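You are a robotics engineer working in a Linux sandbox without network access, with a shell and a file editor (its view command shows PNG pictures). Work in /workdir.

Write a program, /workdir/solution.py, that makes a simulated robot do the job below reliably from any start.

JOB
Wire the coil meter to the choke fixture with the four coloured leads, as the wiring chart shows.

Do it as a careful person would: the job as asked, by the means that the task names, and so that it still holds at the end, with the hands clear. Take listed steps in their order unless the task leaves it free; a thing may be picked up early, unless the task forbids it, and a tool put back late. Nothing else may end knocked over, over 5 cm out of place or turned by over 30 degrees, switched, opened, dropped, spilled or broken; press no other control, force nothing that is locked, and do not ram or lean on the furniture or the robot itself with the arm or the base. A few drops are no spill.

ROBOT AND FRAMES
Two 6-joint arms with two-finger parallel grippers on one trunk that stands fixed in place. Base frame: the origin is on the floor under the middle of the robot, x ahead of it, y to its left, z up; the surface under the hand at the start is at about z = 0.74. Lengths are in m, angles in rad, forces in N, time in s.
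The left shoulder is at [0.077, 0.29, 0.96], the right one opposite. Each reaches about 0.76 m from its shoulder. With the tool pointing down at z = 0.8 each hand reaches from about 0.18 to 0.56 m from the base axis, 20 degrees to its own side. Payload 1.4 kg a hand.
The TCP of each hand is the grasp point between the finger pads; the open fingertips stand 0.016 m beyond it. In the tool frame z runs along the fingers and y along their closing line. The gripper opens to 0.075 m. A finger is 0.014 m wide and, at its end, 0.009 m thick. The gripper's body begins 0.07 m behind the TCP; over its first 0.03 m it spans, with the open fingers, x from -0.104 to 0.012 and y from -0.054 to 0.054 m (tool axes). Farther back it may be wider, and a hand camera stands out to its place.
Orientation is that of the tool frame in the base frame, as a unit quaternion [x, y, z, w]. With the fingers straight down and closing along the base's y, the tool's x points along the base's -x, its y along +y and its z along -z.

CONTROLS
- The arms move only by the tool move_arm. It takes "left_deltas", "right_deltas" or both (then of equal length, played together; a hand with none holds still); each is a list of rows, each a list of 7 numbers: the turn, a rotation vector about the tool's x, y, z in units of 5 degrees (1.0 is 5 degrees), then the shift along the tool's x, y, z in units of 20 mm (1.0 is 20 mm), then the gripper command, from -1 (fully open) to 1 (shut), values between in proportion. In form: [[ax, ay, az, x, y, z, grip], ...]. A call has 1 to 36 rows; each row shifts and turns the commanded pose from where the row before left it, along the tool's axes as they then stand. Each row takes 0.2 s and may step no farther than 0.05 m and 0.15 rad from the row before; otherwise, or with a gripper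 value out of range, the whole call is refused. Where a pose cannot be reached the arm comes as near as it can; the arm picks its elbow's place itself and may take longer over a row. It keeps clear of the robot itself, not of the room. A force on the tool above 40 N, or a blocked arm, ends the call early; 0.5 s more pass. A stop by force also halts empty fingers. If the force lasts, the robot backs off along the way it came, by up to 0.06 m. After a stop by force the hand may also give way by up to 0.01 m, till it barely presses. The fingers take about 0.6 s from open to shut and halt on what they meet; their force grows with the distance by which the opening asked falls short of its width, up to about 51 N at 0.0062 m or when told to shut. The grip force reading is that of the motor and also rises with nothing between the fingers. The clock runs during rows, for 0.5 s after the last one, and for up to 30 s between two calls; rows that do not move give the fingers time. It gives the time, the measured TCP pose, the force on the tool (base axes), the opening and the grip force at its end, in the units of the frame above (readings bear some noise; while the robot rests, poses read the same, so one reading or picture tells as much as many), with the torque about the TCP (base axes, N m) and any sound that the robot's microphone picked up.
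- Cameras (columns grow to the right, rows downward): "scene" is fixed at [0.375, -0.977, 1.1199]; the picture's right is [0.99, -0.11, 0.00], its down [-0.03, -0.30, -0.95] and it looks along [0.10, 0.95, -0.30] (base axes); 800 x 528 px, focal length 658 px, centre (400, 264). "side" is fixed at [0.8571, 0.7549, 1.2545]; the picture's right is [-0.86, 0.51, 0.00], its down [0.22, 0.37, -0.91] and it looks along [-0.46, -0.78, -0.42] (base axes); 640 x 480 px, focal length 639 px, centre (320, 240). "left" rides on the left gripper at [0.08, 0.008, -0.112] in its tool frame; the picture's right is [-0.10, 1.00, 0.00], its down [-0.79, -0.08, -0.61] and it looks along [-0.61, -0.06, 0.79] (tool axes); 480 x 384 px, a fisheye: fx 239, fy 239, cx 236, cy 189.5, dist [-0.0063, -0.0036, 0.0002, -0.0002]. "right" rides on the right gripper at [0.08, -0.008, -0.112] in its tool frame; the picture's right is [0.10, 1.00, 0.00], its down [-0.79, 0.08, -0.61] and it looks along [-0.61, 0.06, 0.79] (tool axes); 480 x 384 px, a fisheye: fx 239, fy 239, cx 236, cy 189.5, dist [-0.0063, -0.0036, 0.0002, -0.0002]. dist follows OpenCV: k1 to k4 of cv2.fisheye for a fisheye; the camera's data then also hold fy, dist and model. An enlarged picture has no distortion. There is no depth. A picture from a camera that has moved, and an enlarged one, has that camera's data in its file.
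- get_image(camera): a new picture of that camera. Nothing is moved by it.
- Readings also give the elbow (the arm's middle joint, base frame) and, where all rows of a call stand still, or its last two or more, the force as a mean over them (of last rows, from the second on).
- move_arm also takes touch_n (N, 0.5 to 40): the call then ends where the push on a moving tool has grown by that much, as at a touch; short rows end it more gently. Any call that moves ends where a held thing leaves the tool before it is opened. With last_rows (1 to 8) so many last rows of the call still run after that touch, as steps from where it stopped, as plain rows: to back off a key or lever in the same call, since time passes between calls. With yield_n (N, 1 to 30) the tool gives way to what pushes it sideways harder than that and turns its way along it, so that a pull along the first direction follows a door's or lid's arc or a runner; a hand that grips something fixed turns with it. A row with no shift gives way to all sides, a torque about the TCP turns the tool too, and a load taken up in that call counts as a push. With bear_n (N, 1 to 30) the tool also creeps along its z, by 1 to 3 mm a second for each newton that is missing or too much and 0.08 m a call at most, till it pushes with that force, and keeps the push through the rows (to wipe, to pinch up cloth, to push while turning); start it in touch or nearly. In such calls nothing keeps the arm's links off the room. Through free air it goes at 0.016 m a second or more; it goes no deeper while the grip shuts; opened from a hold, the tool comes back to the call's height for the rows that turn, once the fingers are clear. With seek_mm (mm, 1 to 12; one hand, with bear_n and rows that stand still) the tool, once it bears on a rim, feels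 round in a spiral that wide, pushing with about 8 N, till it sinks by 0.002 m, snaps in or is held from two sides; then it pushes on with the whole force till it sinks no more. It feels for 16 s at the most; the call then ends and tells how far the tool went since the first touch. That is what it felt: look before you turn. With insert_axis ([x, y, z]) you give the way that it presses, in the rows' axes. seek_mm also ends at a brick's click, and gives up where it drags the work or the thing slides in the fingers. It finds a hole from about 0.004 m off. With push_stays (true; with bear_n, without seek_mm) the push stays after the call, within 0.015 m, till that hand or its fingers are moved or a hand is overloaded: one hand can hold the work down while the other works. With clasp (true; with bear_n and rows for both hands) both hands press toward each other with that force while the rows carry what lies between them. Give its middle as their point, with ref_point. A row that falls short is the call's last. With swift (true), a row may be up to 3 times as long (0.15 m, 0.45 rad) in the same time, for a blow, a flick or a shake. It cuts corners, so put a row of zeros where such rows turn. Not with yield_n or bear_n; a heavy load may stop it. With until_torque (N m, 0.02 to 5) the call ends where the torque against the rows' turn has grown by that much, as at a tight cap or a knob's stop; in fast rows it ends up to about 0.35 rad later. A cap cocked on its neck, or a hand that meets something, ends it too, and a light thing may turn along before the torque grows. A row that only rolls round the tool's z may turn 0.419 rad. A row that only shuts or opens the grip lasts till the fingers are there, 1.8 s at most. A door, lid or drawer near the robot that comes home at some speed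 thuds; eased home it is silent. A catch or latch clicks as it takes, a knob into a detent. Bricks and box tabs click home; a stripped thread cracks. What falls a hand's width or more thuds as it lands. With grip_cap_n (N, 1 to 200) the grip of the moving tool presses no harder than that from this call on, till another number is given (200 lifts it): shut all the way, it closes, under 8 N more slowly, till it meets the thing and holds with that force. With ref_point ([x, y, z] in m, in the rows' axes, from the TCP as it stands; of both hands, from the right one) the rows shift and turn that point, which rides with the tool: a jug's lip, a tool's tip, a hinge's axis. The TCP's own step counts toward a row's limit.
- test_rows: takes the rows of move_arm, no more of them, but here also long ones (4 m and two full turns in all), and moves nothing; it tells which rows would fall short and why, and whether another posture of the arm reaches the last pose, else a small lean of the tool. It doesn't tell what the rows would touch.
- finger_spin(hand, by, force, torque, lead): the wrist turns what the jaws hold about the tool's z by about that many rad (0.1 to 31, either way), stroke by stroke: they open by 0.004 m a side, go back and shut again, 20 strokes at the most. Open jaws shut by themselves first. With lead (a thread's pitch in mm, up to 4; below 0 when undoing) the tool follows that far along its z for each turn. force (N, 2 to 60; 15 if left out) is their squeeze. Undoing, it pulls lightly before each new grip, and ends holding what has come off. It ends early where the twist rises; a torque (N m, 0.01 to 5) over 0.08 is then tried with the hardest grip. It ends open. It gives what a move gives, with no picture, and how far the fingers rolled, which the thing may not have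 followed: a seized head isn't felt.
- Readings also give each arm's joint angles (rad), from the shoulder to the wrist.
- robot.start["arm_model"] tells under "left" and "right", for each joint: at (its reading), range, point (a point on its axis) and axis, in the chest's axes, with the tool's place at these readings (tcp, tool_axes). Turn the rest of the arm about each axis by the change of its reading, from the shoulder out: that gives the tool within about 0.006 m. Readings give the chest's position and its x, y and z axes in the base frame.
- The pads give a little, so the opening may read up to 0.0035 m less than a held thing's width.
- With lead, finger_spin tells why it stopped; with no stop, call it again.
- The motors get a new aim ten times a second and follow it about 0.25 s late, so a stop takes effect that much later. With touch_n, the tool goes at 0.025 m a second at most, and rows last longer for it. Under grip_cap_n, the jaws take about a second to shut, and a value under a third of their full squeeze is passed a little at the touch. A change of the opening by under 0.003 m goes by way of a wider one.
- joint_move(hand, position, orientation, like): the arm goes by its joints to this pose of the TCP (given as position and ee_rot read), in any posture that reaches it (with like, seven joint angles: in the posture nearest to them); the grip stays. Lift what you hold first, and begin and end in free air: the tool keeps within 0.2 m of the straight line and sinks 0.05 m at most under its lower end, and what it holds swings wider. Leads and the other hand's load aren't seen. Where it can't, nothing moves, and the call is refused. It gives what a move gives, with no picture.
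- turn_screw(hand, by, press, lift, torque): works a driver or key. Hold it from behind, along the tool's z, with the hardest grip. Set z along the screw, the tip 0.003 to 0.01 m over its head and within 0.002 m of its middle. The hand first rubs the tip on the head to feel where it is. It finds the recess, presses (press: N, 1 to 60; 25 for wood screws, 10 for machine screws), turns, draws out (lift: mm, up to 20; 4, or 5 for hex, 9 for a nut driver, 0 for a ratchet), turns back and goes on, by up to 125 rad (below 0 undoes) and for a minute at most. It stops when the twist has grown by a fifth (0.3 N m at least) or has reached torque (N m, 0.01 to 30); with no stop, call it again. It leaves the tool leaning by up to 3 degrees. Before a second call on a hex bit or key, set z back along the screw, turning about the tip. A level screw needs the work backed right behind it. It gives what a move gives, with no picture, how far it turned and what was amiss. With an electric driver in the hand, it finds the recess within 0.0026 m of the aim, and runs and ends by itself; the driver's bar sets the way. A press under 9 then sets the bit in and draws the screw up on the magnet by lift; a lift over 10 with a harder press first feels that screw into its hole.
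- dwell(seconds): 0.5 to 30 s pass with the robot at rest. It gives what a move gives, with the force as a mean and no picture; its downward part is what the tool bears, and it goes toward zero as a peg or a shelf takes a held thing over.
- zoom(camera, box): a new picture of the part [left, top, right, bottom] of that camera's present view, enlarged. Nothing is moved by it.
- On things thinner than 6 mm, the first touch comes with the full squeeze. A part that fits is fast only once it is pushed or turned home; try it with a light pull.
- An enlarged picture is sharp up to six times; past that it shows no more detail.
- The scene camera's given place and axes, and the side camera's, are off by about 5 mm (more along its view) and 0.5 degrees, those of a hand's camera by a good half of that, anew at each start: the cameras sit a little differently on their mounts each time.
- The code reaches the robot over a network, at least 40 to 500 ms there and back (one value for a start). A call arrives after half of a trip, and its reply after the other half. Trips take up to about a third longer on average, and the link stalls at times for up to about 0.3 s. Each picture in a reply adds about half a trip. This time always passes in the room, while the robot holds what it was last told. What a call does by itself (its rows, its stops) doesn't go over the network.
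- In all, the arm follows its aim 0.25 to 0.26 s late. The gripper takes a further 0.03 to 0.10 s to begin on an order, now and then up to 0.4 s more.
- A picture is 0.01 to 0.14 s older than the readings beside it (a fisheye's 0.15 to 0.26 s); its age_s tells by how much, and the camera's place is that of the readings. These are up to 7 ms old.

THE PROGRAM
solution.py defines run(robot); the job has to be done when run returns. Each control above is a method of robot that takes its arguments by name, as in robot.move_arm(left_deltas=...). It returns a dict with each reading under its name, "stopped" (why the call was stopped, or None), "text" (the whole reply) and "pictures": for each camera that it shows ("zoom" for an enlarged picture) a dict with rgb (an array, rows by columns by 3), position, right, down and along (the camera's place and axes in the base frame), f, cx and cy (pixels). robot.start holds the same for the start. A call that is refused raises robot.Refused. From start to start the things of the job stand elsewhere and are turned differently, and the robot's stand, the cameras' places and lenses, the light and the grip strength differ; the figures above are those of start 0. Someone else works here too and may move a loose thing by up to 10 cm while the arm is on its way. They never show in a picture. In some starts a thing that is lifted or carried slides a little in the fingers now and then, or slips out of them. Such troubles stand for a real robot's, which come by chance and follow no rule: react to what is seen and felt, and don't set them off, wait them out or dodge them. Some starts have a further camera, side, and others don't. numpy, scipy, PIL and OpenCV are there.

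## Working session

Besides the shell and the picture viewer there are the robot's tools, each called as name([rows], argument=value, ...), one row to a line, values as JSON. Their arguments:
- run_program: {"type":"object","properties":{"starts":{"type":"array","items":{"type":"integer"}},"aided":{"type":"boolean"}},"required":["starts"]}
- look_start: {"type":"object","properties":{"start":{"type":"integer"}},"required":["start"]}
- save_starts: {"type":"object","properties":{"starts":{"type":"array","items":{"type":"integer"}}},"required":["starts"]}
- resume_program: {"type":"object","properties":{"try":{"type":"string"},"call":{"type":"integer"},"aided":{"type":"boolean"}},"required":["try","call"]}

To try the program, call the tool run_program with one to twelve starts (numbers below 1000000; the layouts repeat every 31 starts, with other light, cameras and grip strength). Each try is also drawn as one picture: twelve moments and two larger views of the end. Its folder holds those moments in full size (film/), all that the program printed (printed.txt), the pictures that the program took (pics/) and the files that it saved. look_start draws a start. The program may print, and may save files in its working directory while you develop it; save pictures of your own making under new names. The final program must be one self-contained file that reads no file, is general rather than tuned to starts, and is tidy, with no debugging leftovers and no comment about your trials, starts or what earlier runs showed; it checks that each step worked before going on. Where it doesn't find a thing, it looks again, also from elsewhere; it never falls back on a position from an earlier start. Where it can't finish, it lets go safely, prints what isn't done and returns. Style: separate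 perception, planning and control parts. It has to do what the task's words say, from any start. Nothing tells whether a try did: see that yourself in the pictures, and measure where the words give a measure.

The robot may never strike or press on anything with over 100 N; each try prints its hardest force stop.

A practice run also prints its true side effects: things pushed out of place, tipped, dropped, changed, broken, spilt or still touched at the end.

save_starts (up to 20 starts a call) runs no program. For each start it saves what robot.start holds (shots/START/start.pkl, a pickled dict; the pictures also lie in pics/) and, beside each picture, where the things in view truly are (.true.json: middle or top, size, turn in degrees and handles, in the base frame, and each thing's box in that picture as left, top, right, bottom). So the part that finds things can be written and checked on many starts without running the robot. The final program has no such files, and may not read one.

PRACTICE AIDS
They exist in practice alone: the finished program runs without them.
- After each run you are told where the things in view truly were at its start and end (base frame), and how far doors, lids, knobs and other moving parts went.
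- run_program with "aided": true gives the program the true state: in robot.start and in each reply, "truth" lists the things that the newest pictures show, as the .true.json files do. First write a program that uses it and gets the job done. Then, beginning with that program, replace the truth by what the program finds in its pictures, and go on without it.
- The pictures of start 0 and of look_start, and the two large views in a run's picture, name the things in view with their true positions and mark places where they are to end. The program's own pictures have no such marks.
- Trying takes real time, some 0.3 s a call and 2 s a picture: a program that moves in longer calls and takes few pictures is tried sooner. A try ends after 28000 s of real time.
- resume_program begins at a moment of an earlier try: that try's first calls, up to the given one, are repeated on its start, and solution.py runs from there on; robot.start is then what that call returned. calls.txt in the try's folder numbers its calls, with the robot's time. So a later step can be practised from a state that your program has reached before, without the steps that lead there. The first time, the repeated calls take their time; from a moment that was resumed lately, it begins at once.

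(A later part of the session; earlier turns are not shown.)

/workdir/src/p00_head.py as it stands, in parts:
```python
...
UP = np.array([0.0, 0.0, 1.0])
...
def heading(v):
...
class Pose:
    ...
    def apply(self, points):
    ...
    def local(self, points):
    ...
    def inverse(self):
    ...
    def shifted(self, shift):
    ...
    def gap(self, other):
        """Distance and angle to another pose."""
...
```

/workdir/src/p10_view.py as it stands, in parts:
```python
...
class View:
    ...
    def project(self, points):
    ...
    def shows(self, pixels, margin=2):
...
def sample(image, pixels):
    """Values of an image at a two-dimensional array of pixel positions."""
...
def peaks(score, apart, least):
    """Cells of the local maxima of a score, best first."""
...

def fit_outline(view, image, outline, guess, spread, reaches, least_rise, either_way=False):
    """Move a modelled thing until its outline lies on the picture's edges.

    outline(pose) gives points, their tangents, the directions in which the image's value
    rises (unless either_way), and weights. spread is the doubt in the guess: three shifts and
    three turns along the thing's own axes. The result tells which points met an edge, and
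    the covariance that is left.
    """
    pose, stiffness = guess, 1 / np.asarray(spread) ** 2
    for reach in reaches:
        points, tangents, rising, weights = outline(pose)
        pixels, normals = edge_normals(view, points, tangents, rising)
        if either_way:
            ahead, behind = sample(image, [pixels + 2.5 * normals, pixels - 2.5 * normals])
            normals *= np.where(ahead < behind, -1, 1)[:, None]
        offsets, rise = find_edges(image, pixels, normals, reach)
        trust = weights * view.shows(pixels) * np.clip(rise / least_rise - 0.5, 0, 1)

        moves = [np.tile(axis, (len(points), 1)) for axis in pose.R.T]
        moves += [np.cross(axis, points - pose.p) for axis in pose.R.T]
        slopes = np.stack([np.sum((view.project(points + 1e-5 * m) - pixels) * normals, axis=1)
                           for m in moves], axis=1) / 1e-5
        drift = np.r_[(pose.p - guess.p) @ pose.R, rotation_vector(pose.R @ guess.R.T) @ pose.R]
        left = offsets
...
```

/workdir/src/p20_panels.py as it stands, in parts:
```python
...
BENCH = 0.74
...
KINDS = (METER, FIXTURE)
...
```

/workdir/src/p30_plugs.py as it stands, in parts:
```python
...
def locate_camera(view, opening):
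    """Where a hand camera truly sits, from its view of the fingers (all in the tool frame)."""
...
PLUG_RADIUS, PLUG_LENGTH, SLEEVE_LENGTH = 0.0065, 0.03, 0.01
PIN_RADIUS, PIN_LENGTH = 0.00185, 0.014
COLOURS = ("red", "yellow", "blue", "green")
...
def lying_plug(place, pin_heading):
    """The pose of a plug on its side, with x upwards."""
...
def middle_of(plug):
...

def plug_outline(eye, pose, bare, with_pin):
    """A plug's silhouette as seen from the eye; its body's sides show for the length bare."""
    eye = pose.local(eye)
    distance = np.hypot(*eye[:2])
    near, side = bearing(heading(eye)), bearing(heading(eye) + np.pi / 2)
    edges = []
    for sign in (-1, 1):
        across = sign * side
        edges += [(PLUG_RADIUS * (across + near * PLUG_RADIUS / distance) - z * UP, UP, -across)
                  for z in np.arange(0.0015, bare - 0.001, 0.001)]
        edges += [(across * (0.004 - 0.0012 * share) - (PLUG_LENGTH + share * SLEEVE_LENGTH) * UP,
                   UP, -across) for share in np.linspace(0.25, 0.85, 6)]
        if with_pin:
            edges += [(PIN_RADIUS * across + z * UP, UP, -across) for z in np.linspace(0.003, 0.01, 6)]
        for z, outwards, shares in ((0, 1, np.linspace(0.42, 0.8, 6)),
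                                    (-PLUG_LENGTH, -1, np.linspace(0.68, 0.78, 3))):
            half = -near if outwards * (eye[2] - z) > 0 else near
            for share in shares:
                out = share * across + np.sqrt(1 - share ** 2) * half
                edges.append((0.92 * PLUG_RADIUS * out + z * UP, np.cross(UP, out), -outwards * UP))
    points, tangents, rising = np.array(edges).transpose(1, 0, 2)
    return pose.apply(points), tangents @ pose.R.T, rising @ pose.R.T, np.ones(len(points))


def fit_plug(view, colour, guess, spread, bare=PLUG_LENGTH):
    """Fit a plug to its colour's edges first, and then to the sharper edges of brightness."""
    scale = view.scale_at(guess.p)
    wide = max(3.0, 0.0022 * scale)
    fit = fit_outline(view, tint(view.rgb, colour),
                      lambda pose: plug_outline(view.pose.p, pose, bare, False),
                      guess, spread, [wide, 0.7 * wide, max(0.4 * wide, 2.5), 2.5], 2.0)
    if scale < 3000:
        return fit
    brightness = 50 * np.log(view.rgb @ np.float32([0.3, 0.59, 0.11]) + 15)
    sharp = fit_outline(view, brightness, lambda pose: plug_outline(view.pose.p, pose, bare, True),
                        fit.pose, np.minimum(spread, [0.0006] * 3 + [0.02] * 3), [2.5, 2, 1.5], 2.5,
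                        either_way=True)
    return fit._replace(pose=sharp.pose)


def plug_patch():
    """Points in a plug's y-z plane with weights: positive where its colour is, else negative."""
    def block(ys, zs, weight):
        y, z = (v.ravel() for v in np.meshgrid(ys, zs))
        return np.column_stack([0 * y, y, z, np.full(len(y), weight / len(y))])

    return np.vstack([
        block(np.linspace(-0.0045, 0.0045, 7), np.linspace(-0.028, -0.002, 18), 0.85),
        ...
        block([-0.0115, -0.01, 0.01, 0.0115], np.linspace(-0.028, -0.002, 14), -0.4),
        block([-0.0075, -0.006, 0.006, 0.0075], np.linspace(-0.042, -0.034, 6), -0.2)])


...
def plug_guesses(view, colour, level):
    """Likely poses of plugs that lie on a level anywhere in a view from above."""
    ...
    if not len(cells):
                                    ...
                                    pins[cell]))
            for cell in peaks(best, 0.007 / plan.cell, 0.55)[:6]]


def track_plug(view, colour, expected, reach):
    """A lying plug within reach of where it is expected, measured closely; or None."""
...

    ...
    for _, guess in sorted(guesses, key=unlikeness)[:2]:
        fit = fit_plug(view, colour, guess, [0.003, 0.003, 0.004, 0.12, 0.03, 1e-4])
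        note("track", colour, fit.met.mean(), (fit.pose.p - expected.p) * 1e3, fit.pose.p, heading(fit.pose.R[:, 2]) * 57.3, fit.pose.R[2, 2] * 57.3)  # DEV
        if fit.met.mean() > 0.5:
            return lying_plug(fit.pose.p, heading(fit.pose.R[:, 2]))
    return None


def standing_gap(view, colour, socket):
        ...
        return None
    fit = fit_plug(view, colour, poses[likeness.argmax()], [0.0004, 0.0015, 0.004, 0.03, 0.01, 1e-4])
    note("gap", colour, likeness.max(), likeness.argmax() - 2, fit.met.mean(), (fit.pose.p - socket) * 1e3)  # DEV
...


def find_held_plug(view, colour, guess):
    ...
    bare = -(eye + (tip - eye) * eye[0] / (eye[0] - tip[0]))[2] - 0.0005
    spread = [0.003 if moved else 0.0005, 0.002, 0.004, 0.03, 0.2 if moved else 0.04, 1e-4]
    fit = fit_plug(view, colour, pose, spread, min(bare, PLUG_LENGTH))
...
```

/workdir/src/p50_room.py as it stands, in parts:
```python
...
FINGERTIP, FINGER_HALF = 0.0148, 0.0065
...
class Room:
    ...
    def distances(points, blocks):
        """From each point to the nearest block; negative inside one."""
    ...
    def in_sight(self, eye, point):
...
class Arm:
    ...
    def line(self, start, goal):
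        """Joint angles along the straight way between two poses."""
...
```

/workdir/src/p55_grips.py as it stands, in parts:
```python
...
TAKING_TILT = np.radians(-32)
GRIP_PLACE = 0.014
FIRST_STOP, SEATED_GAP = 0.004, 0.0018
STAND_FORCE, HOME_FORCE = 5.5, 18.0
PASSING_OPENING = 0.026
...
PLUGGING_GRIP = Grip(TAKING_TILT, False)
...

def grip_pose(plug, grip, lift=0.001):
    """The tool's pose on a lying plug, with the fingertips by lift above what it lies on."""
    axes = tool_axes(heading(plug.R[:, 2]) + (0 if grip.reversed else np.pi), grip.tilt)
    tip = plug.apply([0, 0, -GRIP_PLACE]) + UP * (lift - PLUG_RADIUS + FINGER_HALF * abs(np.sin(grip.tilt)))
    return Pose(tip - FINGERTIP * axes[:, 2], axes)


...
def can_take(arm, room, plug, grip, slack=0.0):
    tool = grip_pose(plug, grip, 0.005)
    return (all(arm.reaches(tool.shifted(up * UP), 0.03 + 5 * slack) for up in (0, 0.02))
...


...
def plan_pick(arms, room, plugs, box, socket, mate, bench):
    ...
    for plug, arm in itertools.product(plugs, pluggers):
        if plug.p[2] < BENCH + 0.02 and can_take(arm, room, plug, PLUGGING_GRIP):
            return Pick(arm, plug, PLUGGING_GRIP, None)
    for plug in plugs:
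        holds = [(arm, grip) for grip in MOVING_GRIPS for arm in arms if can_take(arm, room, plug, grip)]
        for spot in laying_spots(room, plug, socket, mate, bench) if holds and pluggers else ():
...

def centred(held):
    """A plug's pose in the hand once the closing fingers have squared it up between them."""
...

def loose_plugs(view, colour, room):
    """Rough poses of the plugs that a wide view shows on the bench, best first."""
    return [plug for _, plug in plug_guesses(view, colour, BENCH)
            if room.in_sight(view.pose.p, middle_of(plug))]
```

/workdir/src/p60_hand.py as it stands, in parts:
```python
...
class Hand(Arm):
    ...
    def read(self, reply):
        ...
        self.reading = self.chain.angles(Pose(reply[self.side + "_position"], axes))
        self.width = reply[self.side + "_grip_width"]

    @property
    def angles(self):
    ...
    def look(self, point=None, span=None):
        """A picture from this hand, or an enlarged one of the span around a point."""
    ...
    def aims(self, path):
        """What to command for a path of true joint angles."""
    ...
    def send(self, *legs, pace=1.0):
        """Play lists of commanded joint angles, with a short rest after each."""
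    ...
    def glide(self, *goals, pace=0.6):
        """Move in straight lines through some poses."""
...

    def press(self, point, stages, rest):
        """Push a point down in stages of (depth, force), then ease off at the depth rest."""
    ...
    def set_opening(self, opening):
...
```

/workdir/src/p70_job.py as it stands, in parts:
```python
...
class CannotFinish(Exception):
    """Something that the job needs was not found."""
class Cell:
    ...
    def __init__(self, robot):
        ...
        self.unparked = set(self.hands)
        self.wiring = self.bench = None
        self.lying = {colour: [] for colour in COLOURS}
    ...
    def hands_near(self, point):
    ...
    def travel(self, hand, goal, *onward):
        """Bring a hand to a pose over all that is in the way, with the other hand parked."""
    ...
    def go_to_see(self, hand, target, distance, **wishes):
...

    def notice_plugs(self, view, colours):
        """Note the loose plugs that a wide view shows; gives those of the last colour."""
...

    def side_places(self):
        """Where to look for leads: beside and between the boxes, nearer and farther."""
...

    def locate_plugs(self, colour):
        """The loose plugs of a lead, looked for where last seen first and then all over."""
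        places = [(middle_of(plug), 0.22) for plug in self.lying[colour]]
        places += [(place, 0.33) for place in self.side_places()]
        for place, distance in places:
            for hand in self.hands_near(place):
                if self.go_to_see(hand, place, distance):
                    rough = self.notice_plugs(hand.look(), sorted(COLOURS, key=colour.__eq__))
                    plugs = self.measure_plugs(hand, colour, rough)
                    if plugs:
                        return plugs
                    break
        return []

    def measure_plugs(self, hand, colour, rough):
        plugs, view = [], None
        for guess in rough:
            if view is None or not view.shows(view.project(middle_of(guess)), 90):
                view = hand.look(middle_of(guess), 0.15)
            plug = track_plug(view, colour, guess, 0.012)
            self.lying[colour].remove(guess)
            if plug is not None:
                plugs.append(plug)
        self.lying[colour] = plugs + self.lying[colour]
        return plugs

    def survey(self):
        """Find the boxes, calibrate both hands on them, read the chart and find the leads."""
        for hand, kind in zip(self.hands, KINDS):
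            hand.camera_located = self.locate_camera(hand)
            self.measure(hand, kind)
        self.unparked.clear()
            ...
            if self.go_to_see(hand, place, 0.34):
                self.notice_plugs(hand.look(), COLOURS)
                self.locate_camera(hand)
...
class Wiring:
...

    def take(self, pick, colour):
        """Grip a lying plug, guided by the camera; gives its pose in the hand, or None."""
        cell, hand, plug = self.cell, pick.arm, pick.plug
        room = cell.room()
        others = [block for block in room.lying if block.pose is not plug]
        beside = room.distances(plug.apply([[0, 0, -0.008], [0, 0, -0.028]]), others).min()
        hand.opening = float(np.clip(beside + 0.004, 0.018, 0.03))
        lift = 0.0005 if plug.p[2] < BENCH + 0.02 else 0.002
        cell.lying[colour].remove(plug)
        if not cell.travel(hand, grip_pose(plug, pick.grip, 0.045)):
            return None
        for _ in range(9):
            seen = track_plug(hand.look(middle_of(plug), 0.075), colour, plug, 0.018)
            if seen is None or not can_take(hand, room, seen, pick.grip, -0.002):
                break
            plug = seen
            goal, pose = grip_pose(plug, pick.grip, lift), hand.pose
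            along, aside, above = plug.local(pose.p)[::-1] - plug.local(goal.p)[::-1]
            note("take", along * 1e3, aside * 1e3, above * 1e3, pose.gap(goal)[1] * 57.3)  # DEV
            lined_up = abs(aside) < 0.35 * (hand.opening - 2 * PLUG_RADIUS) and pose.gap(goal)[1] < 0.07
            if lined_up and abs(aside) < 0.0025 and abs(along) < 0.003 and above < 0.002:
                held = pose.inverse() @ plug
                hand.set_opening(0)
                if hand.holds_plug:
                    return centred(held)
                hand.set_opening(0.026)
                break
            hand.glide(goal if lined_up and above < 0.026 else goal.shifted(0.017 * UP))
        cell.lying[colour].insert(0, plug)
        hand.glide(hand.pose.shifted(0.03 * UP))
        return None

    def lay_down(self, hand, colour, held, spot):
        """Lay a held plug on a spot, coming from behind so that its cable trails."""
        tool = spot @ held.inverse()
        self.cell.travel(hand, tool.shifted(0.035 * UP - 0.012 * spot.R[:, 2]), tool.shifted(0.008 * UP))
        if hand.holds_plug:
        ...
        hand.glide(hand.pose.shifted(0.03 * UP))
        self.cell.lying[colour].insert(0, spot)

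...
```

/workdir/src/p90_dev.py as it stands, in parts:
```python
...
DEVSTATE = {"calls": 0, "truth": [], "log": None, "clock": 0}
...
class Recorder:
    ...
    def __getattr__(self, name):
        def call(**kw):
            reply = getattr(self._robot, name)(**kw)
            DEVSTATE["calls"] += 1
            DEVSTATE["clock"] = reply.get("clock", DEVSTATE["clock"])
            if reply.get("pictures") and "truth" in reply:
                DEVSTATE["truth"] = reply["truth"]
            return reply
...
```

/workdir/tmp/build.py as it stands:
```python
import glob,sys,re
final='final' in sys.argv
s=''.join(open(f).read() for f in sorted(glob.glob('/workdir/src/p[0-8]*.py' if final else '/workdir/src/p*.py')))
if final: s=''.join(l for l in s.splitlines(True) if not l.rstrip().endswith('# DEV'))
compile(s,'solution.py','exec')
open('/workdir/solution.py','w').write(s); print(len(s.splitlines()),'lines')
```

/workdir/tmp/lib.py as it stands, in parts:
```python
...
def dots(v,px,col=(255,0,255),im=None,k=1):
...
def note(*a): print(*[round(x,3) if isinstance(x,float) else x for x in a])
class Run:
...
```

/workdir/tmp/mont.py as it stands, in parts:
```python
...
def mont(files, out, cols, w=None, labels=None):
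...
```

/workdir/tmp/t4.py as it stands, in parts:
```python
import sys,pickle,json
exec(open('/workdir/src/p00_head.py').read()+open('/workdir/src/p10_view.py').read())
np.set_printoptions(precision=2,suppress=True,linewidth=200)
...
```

View /workdir/tmp/a.png

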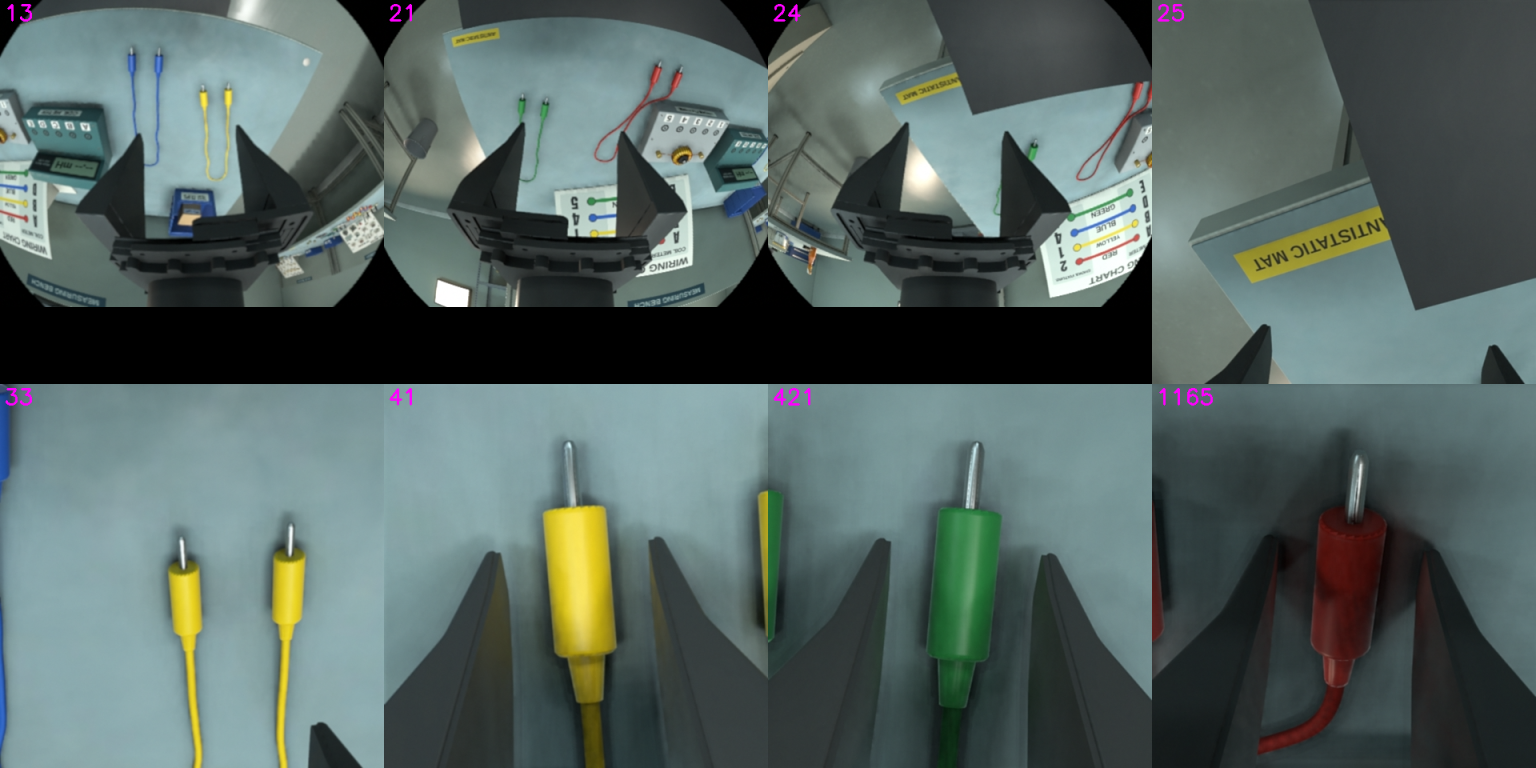

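```bash
cd /workdir/src; python - <<'E'
def sub(f,*pairs):
    s=open(f).read()
    for a,b in pairs:
        assert a in s,(f,a); s=s.replace(a,b)
    open(f,'w').write(s)
def between(f,a,b,new):
    s=open(f).read(); i=s.index(a); j=s.index(b,i) if b else len(s); open(f,'w').write(s[:i]+new+s[j:])
open('/workdir/tmp/ed.py','w').write('''import os
os.chdir('/workdir/src')
def sub(f,*pairs):
    s=open(f).read()
    for a,b in pairs:
        assert a in s,(f,a); s=s.replace(a,b)
    open(f,'w').write(s)
def between(f,a,b,new):
    s=open(f).read(); i=s.index(a); j=s.index(b,i) if b else len(s); open(f,'w').write(s[:i]+new+s[j:])
''')
sub('p30_plugs.py',("np.linspace(-0.042, -0.034, 6), -0.2)","np.linspace(-0.044, -0.036, 6), -0.5)"),
 ("peaks(best, 0.007 / plan.cell, 0.55)","peaks(best, 0.007 / plan.cell, 0.5)"),
 ('''    if scale < 3000:
        return fit
    brightness = 50 * np.log(view.rgb @ np.float32([0.3, 0.59, 0.11]) + 15)
    sharp = fit_outline(view, brightness, lambda pose: plug_outline(view.pose.p, pose, bare, True),
                        fit.pose, np.minimum(spread, [0.0006] * 3 + [0.02] * 3), [2.5, 2, 1.5], 2.5,
                        either_way=True)
    return fit._replace(pose=sharp.pose)
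''','''    middle, normal = middle_of(fit.pose), guess.R[:, 0]
    ray = middle - view.pose.p
    return fit._replace(pose=fit.pose.shifted(ray * ((middle_of(guess) - middle) @ normal) / (ray @ normal)))
'''),
 ('''    """Fit a plug to its colour's edges first, and then to the sharper edges of brightness."""''','''    """Fit a plug to its colour's edges. Its size tells little, so it stays in the guess's y-z plane."""'''),
 ("plug_outline(view.pose.p, pose, bare, False)","plug_outline(view.pose.p, pose, bare)"),("def plug_outline(eye, pose, bare, with_pin)","def plug_outline(eye, pose, bare)"),
 ('''        if with_pin:
            edges += [(PIN_RADIUS * across + z * UP, UP, -across) for z in np.linspace(0.003, 0.01, 6)]
''',''),("PIN_RADIUS, PIN_LENGTH = 0.00185, 0.014","PIN_LENGTH = 0.014"),
 ("[0.003, 0.003, 0.004, 0.12, 0.03, 1e-4]","[0.006, 0.003, 0.004, 0.12, 0.03, 1e-4]"),
 ("            return lying_plug(fit.pose.p, heading(fit.pose.R[:, 2]))","            return lying_plug([*fit.pose.p[:2], expected.p[2]], heading(fit.pose.R[:, 2]))"),
 ("[0.0004, 0.0015, 0.004, 0.03, 0.01, 1e-4]","[0.004, 0.0015, 0.004, 0.03, 0.01, 1e-4]"),
 ("spread = [0.003 if moved else 0.0005, 0.002,","spread = [0.004, 0.002,"))
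sub('p10_view.py',(", least_rise, either_way=False):",", least_rise):"),("""        if either_way:
            ahead, behind = sample(image, [pixels + 2.5 * normals, pixels - 2.5 * normals])
            normals *= np.where(ahead < behind, -1, 1)[:, None]
""",""),("rises (unless either_way), and weights.","rises, and weights."))
sub('p55_grips.py',("def grip_pose(plug, grip, lift=0.001):","def grip_pose(plug, grip, lift=0.0):"),
 ("    tip = plug.apply([0, 0, -GRIP_PLACE]) + UP * (lift - PLUG_RADIUS + FINGER_HALF * abs(np.sin(grip.tilt)))\n",
  "    height = lift + TIP_MARGIN + FINGER_HALF * abs(np.sin(grip.tilt))\n    tip = plug.apply([0, 0, -GRIP_PLACE]) + (height - PLUG_RADIUS) * UP\n"),
 ("GRIP_PLACE = 0.014\n","GRIP_PLACE, TIP_MARGIN = 0.014, 0.0013\n"),
 ("tool = grip_pose(plug, grip, 0.005)","tool = grip_pose(plug, grip, 0.004)"),
 ("can_take(arm, room, plug, PLUGGING_GRIP):","can_take(arm, room, plug, PLUGGING_GRIP, 0.002):"),
 ("if can_take(arm, room, plug, grip)]","if can_take(arm, room, plug, grip, 0.002)]"),
 ('''def loose_plugs(view, colour, room):
    """Rough poses of the plugs that a wide view shows on the bench, best first."""
    return [plug for _, plug in plug_guesses(view, colour, BENCH)
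            if room.in_sight(view.pose.p, middle_of(plug))]''','''def loose_plugs(view, colour, room, least):
    """Rough poses of the plugs that a wide view shows on the bench, best first."""
    return [plug for likeness, plug in plug_guesses(view, colour, BENCH)
            if likeness > least and room.in_sight(view.pose.p, middle_of(plug))]'''))
sub('p60_hand.py',('''    def press(self, point''','''    def touch_down(self, goal):
        """Lower the hand a little past a pose, and on until it rests lightly on something."""
        for depth in (0.002, 0.006, 0.01):
            self.send(self.aims(self.line(self.pose, goal.shifted(-depth * UP))), pace=0.3)
            if self.pose.p[2] > goal.p[2] - depth + 0.001 and self.force[2] > 1.5:
                return True
        return False

    def press(self, point'''),('''        self.width = reply[self.side + "_grip_width"]
''','''        self.width = reply[self.side + "_grip_width"]
        self.force = np.array(reply[self.side + "_force"])
'''))
between('p70_job.py','    def notice_plugs','    def side_places','''    def remember(self, colour, plugs):
        """Put plugs just seen in the place of those known before."""
        others = [old for old in self.lying[colour]
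                  if all(np.linalg.norm(old.p - new.p) > 0.02 for new in plugs)]
        self.lying[colour] = (plugs + others)[:sum((colour, kind) not in self.standing for kind in KINDS)]

    def notice_plugs(self, view):
        for colour in COLOURS:
            found = loose_plugs(view, colour, self.room(), 0.7)
            self.remember(colour, found)
            note("noticed", colour, [(plug.p, heading(plug.R[:, 2]) * 57.3) for plug in found]) if found else 0  # DEV

''')
between('p70_job.py','    def locate_plugs','    def survey','''    def locate_plugs(self, colour):
        """The loose plugs of a lead, looked for where last seen first and then all over."""
        places = [(middle_of(plug), 0.22) for plug in self.lying[colour]]
        places += [(place, 0.33) for place in self.side_places()]
        for place, distance in places:
            hand = next((h for h in self.hands_near(place) if self.go_to_see(h, place, distance)), None)
            if hand is None:
                continue
            view = hand.look()
            self.notice_plugs(view)
            plugs = self.measure_plugs(hand, colour, loose_plugs(view, colour, self.room(), 0.5))
            if plugs:
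                self.remember(colour, plugs)
                return plugs
        return []

    def measure_plugs(self, hand, colour, guesses):
        """Those of the guesses that a closer picture bears out, measured in it."""
        plugs, view = [], None
        for guess in guesses[:3]:
            if view is None or not view.shows(view.project(middle_of(guess)), 70):
                view = hand.look(middle_of(guess), 0.15)
            plug = track_plug(view, colour, guess, 0.012)
            if plug is not None and all(np.linalg.norm(plug.p - other.p) > 0.008 for other in plugs):
                plugs.append(plug)
            if len(plugs) + sum(end[0] == colour for end in self.standing) == len(KINDS):
                break
        return plugs

''')
sub('p70_job.py',("self.notice_plugs(hand.look(), COLOURS)","self.notice_plugs(hand.look())"),("hand.camera_located = self.locate_camera(hand)","self.locate_camera(hand)"),
("                self.locate_camera(hand)\n        self.wiring","        self.wiring"))
between('p70_job.py','    def take(self','    def lay_down','''    def take(self, pick, colour):
        """Grip a lying plug, guided by the camera; gives its pose in the hand, or None."""
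        cell, hand, plug = self.cell, pick.arm, pick.plug
        cell.lying[colour] = [other for other in cell.lying[colour] if other is not plug]
        room = cell.room()
        beside = room.distances(plug.apply([[0, 0, -0.008], [0, 0, -0.028]]), room.lying).min()
        hand.opening = float(np.clip(beside + 0.004, 0.018, 0.03))
        cell.travel(hand, grip_pose(plug, pick.grip, 0.04))
        resting = False
        for _ in range(7):
            seen = track_plug(hand.look(middle_of(plug), 0.075), colour, plug, 0.018)
            if seen is None or not can_take(hand, room, seen, pick.grip, -0.002):
                break
            plug, pose = seen, hand.pose
            goal = grip_pose(plug, pick.grip)
            above, aside, along = np.abs(plug.local(pose.p) - plug.local(goal.p))
            note("take", resting, along * 1e3, aside * 1e3, above * 1e3, pose.gap(goal)[1] * 57.3, plug.p)  # DEV
            lined_up = aside < 0.35 * (hand.opening - 2 * PLUG_RADIUS) and pose.gap(goal)[1] < 0.08
            if resting and lined_up and aside < 0.003 and along < 0.004:
                hand.set_opening(0)
                if hand.holds_plug:
                    return centred(pose.inverse() @ plug)
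                hand.set_opening(PASSING_OPENING)
                break
            resting = not resting and lined_up and above < 0.025 and hand.touch_down(goal)
            if resting:
                rise = hand.pose.p[2] - goal.p[2]
                resting = rise < 0.007
                plug = plug.shifted(resting * rise * UP)
            else:
                hand.glide(goal.shifted(0.016 * UP))
        cell.remember(colour, [plug])
        hand.glide(hand.pose.shifted(0.03 * UP))
        return None

''')
sub('p70_job.py',('''        if hand.holds_plug:
            hand.glide(tool)
''','''        if hand.holds_plug:
            hand.touch_down(tool)
'''),("        self.cell.lying[colour].insert(0, spot)","        self.cell.remember(colour, [spot])"))
sub('p90_dev.py',('''            DEVSTATE["calls"] += 1
''','''            DEVSTATE["calls"] += 1
            if DEVSTATE["calls"] == 520:
                raise CannotFinish("dev limit")
'''))
E
cd ../tmp; cat > t18.py <<'E'
from lib import *
for name,ns in (('012_start2',(13,21,24,27,32)),('012_start1',(13,21))):
  R=Run(name)
  for n in ns:
    v=R.view(n); t=time.time()
    print(n,{c:[(round(float(s),2),p.p[:2].round(3).tolist()) for s,p in plug_guesses(v,c,BENCH)] for c in COLOURS},time.time()-t)
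R=Run('012_start2'); T=[]
for n,c,p,h in ((33,'yellow',[.305,.457],-164),(41,'yellow',[.301,.456],-164),(421,'green',[.339,-.372],167),(1165,'red',[.256,-.133],175),(796,'blue',[.249,.329],182)):
    v=R.view(n); P=track_plug(v,c,lying_plug([*p,.7465],np.radians(h)),0.018)
    T.append(dots(v,v.project(plug_outline(v.pose.p,P,.03)[0])))
mont(T,'a.png',3)
E
python t18.py; python build.py
```

```text
13 {'red': [], 'yellow': [(1.0, [0.298, 0.499]), (1.0, [0.31, 0.457])], 'blue': [(0.99, [0.255, 0.333]), (0.99, [0.254, 0.377])], 'green': []} 0.4700136184692383
21 {'red': [(0.99, [0.252, -0.183]), (0.98, [0.254, -0.141]), (0.76, [0.321, -0.188]), (0.69, [0.379, -0.217]), (0.6, [0.302, -0.142])], 'yellow': [(0.68, [0.206, -0.533]), (0.68, [0.207, -0.443]), (0.61, [0.436, -0.045]), (0.58, [0.45, -0.068]), (0.57, [0.437, -0.041]), (0.56, [0.454, -0.121])], 'blue': [], 'green': [(0.98, [0.332, -0.416]), (0.98, [0.341, -0.373])]} 0.8367421627044678
24 {'red': [(0.78, [0.246, -0.195]), (0.73, [0.305, -0.192]), (0.71, [0.314, -0.208]), (0.65, [0.365, -0.23])], 'yellow': [(0.7, [0.199, -0.532]), (0.69, [0.2, -0.455])], 'blue': [], 'green': [(0.73, [0.331, -0.376])]} 0.4330124855041504
27 {'red': [], 'yellow': [(0.7, [0.197, -0.535]), (0.7, [0.198, -0.447])], 'blue': [], 'green': [(0.97, [0.32, -0.422]), (0.73, [0.328, -0.377])]} 0.33542370796203613
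32 {'red': [], 'yellow': [(1.0, [0.305, 0.458]), (1.0, [0.293, 0.5])], 'blue': [(0.99, [0.251, 0.334]), (0.99, [0.25, 0.378])], 'green': []} 0.42255687713623047
13 {'red': [], 'yellow': [(0.99, [0.406, 0.375]), (0.95, [0.415, 0.418])], 'blue': [(0.99, [0.398, 0.227]), (0.98, [0.419, 0.265]), (0.55, [0.499, 0.218])], 'green': []} 0.43474745750427246
21 {'red': [(0.99, [0.372, -0.366]), (0.99, [0.362, -0.322])], 'yellow': [(0.67, [0.46, -0.159]), (0.66, [0.233, -0.632]), (0.66, [0.232, -0.545]), (0.62, [0.471, -0.17]), (0.6, [0.46, -0.147])], 'blue': [], 'green': [(0.98, [0.278, -0.493]), (0.98, [0.28, -0.449])]} 0.6576695442199707
track yellow 0.977 [0.324 0.543 0.369] [0.305 0.458 0.747] -163.833 1.408
track yellow 1.0 [ 0.05   0.076 -0.094] [0.301 0.456 0.746] -163.94 -0.361
track green 0.849 [-0.739 -0.564  0.067] [ 0.338 -0.373  0.747] 168.621 0.257
track red 0.86 [-1.294 -0.793 -0.397] [ 0.255 -0.134  0.746] 176.143 -1.518
track blue 0.826 [-0.047  0.537 -0.17 ] [0.249 0.33  0.746] -178.206 -0.649
1767 lines
```

View /workdir/tmp/a.png

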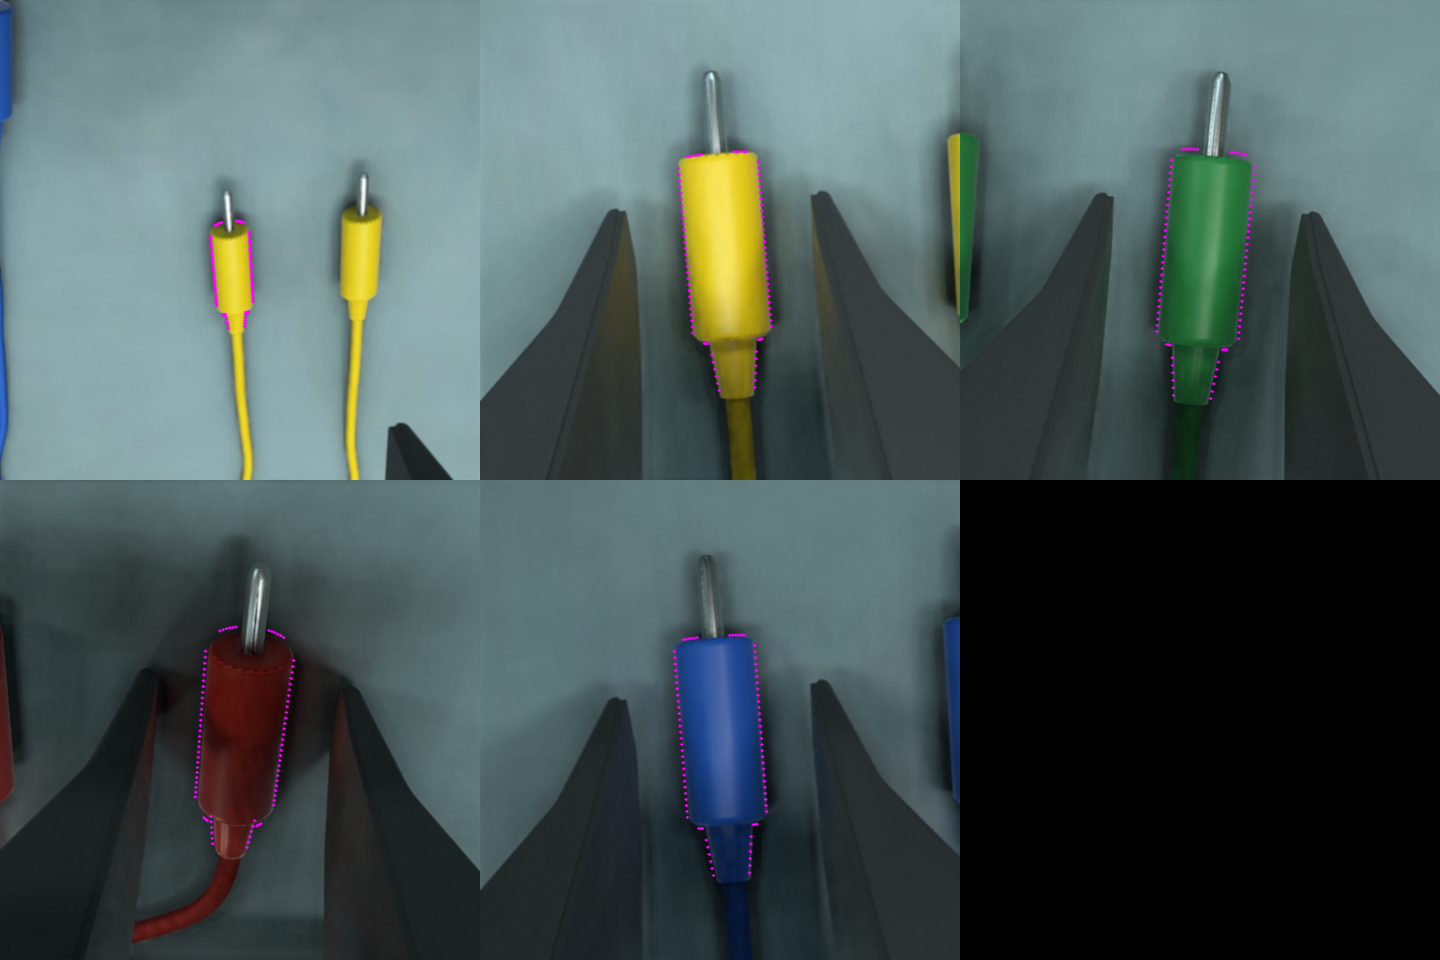

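```bash
cd /workdir/tmp; python - <<'E'
from ed import *
sub('p70_job.py',("self.room(), 0.7)","self.room(), 0.85)"),("self.room(), 0.5))","self.room(), 0.6))"))
sub('p30_plugs.py',("        if fit.met.mean() > 0.5:\n            return lying","        if fit.met.mean() > 0.55:\n            return lying"))
E
python build.py; wc -l ../src/*
```

```text
1767 lines
   95 ../src/p00_head.py
   63 ../src/p05_chain.py
  145 ../src/p10_view.py
  231 ../src/p20_panels.py
  212 ../src/p30_plugs.py
   83 ../src/p40_chart.py
   64 ../src/p45_estimate.py
  147 ../src/p50_room.py
  120 ../src/p55_grips.py
  147 ../src/p60_hand.py
  408 ../src/p70_job.py
   52 ../src/p90_dev.py
 1767 total
```

run_program(starts=[2,1,10,18], aided=true)

```text
start 2: the program ran to its end; ended at 879 s after 521 calls; force stops 0; side effects: none; picture: runs/013_start2/film.png
truly, at the start (base frame, m): red lead middle [0.395, -0.214, 0.743]; red plug middle [0.262, -0.137, 0.746], turned -95.0 degrees; red plug middle [0.258, -0.181, 0.746], turned -95.0 degrees; yellow lead middle [0.459, 0.512, 0.743]; yellow plug middle [0.306, 0.493, 0.746], turned -75.0 degrees; yellow plug middle [0.318, 0.45, 0.746], turned -75.0 degrees; blue lead middle [0.415, 0.35, 0.743]; blue plug middle [0.262, 0.367, 0.746], turned -88.0 degrees; blue plug middle [0.263, 0.323, 0.746], turned -88.0 degrees; green lead middle [0.489, -0.43, 0.743]; green plug middle [0.345, -0.374, 0.746], turned -103.0 degrees; green plug middle [0.335, -0.417, 0.746], turned -103.0 degrees; choke fixture middle [0.395, -0.07, 0.771], turned -91.0 degrees; coil meter middle [0.438, 0.165, 0.794], turned -90.0 degrees
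truly, at the end (base frame, m): red lead middle [0.393, -0.21, 0.743]; red plug middle [0.26, -0.136, 0.747], turned -94.0 degrees; red plug middle [0.254, -0.18, 0.747], turned -91.0 degrees; yellow lead middle [0.414, 0.083, 0.804]; yellow plug middle [0.246, 0.051, 0.748], turned -70.0 degrees; yellow plug middle [0.403, 0.201, 0.8], turned -96.0 degrees; blue lead middle [0.505, 0.282, 0.753]; blue plug middle [0.372, 0.3, 0.747], turned 123.0 degrees; blue plug middle [0.369, 0.331, 0.746], turned -83.0 degrees; green lead middle [0.438, -0.018, 0.805]; green plug middle [0.359, -0.142, 0.786], turned 87.0 degrees; green plug middle [0.403, 0.093, 0.8], turned 7.0 degrees; coil meter middle [0.438, 0.165, 0.794], turned -90.0 degrees
Not done: dev limit
gaps {('green', 'fixture'): np.float64(-1.1), ('green', 'meter'): np.float64(-0.7), ('yellow', 'meter'): np.float64(-0.7)} cpu 97.928095747

start 1: the program ran to its end; ended at 576 s after 521 calls; force stops 0; side effects: none; picture: runs/013_start1/film.png
truly, at the start (base frame, m): red lead middle [0.541, -0.327, 0.743]; red plug middle [0.385, -0.308, 0.746], turned -77.0 degrees; red plug middle [0.396, -0.351, 0.746], turned -77.0 degrees; yellow lead middle [0.566, 0.347, 0.743]; yellow plug middle [0.425, 0.413, 0.746], turned -101.0 degrees; yellow plug middle [0.417, 0.37, 0.746], turned -101.0 degrees; blue lead middle [0.551, 0.16, 0.743]; blue plug middle [0.429, 0.255, 0.746], turned -120.0 degrees; blue plug middle [0.408, 0.216, 0.746], turned -120.0 degrees; green lead middle [0.456, -0.467, 0.743]; green plug middle [0.305, -0.439, 0.746], turned -92.0 degrees; green plug middle [0.303, -0.483, 0.746], turned -92.0 degrees; coil meter middle [0.487, 0.065, 0.794], turned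 -90.0 degrees; choke fixture middle [0.429, -0.162, 0.771], turned -96.0 degrees
truly, at the end (base frame, m): red lead middle [0.541, -0.327, 0.743]; red plug middle [0.385, -0.308, 0.746], turned -77.0 degrees; red plug middle [0.395, -0.351, 0.747], turned -79.0 degrees; yellow lead middle [0.523, 0.249, 0.743]; yellow plug middle [0.439, 0.396, 0.747], turned -131.0 degrees; yellow plug middle [0.349, 0.234, 0.747], turned -89.0 degrees; blue lead middle [0.528, 0.185, 0.743]; blue plug middle [0.411, 0.253, 0.747], turned -100.0 degrees; blue plug middle [0.408, 0.285, 0.748], turned -133.0 degrees; green lead middle [0.485, -0.117, 0.808]; green plug middle [0.387, -0.23, 0.786], turned -91.0 degrees; green plug middle [0.45, -0.001, 0.8], turned 55.0 degrees; choke fixture middle [0.429, -0.162, 0.771], turned -96.0 degrees
Not done: dev limit
gaps {('green', 'fixture'): np.float64(-0.8), ('green', 'meter'): np.float64(-0.7)} cpu 88.978599016

start 10: the program ran to its end; ended at 830 s after 521 calls; force stops 0; side effects: cm green lead a is still touched; picture: runs/013_start10/film.png
truly, at the start (base frame, m): red lead middle [0.365, -0.378, 0.743]; red plug middle [0.248, -0.278, 0.746], turned -123.0 degrees; red plug middle [0.224, -0.315, 0.746], turned -123.0 degrees; yellow lead middle [0.454, 0.424, 0.743]; yellow plug middle [0.3, 0.439, 0.746], turned -87.0 degrees; yellow plug middle [0.303, 0.395, 0.746], turned -87.0 degrees; blue lead middle [0.403, 0.216, 0.743]; blue plug middle [0.254, 0.234, 0.746], turned -98.0 degrees; blue plug middle [0.248, 0.19, 0.746], turned -98.0 degrees; green lead middle [0.458, -0.527, 0.743]; green plug middle [0.337, -0.432, 0.746], turned -120.0 degrees; green plug middle [0.315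, -0.47, 0.746], turned -120.0 degrees; coil meter middle [0.437, 0.065, 0.794], turned -90.0 degrees; choke fixture middle [0.488, -0.158, 0.771], turned -95.0 degrees
truly, at the end (base frame, m): red lead middle [0.407, -0.294, 0.752]; red plug middle [0.3, -0.222, 0.749], turned -96.0 degrees; red plug middle [0.244, -0.249, 0.747], turned -110.0 degrees; yellow lead middle [0.437, 0.169, 0.784]; yellow plug middle [0.403, 0.101, 0.8], turned 122.0 degrees; yellow plug middle [0.338, 0.188, 0.749], turned 79.0 degrees; blue lead middle [0.388, 0.221, 0.743]; blue plug middle [0.234, 0.216, 0.747], turned -88.0 degrees; blue plug middle [0.243, 0.19, 0.747], turned -102.0 degrees; green lead middle [0.308, -0.514, 0.838]; green plug middle [0.222, -0.499, 0.975], turned 64.0 degrees; green plug middle [0.392, -0.337, 0.747], turned -34.0 degrees
Not done: dev limit
gaps {('yellow', 'meter'): np.float64(-1.2)} cpu 109.124676264

start 18: the program ran to its end; ended at 888 s after 521 calls; force stops 2, the hardest at 40 N; side effects: none; picture: runs/013_start18/film.png
truly, at the start (base frame, m): red lead middle [0.431, -0.35, 0.743]; red plug middle [0.278, -0.331, 0.746], turned -89.0 degrees; red plug middle [0.279, -0.375, 0.746], turned -89.0 degrees; yellow lead middle [0.457, 0.415, 0.743]; yellow plug middle [0.306, 0.383, 0.746], turned -70.0 degrees; yellow plug middle [0.321, 0.342, 0.746], turned -70.0 degrees; blue lead middle [0.555, 0.183, 0.743]; blue plug middle [0.433, 0.277, 0.746], turned -120.0 degrees; blue plug middle [0.411, 0.24, 0.746], turned -120.0 degrees; green lead middle [0.416, -0.523, 0.743]; green plug middle [0.296, -0.426, 0.746], turned -121.0 degrees; green plug middle [0.274, -0.464, 0.746], turned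 -121.0 degrees; choke fixture middle [0.471, -0.163, 0.771], turned -103.0 degrees; coil meter middle [0.487, 0.065, 0.794], turned -90.0 degrees
truly, at the end (base frame, m): red lead middle [0.423, -0.352, 0.743]; red plug middle [0.27, -0.322, 0.747], turned -94.0 degrees; red plug middle [0.272, -0.368, 0.747], turned -88.0 degrees; yellow lead middle [0.436, -0.013, 0.795]; yellow plug middle [0.272, -0.077, 0.747], turned -57.0 degrees; yellow plug middle [0.433, 0.103, 0.8], turned -91.0 degrees; blue lead middle [0.537, 0.194, 0.743]; blue plug middle [0.428, 0.28, 0.747], turned -109.0 degrees; blue plug middle [0.374, 0.238, 0.746], turned -102.0 degrees; green lead middle [0.446, -0.102, 0.802]; green plug middle [0.45, -0.004, 0.8], turned -59.0 degrees; green plug middle [0.414, -0.329, 0.751], turned 150.0 degrees
Not done: dev limit
gaps {('yellow', 'meter'): np.float64(-1.5), ('green', 'meter'): np.float64(-1.0)} cpu 79.464286846
```

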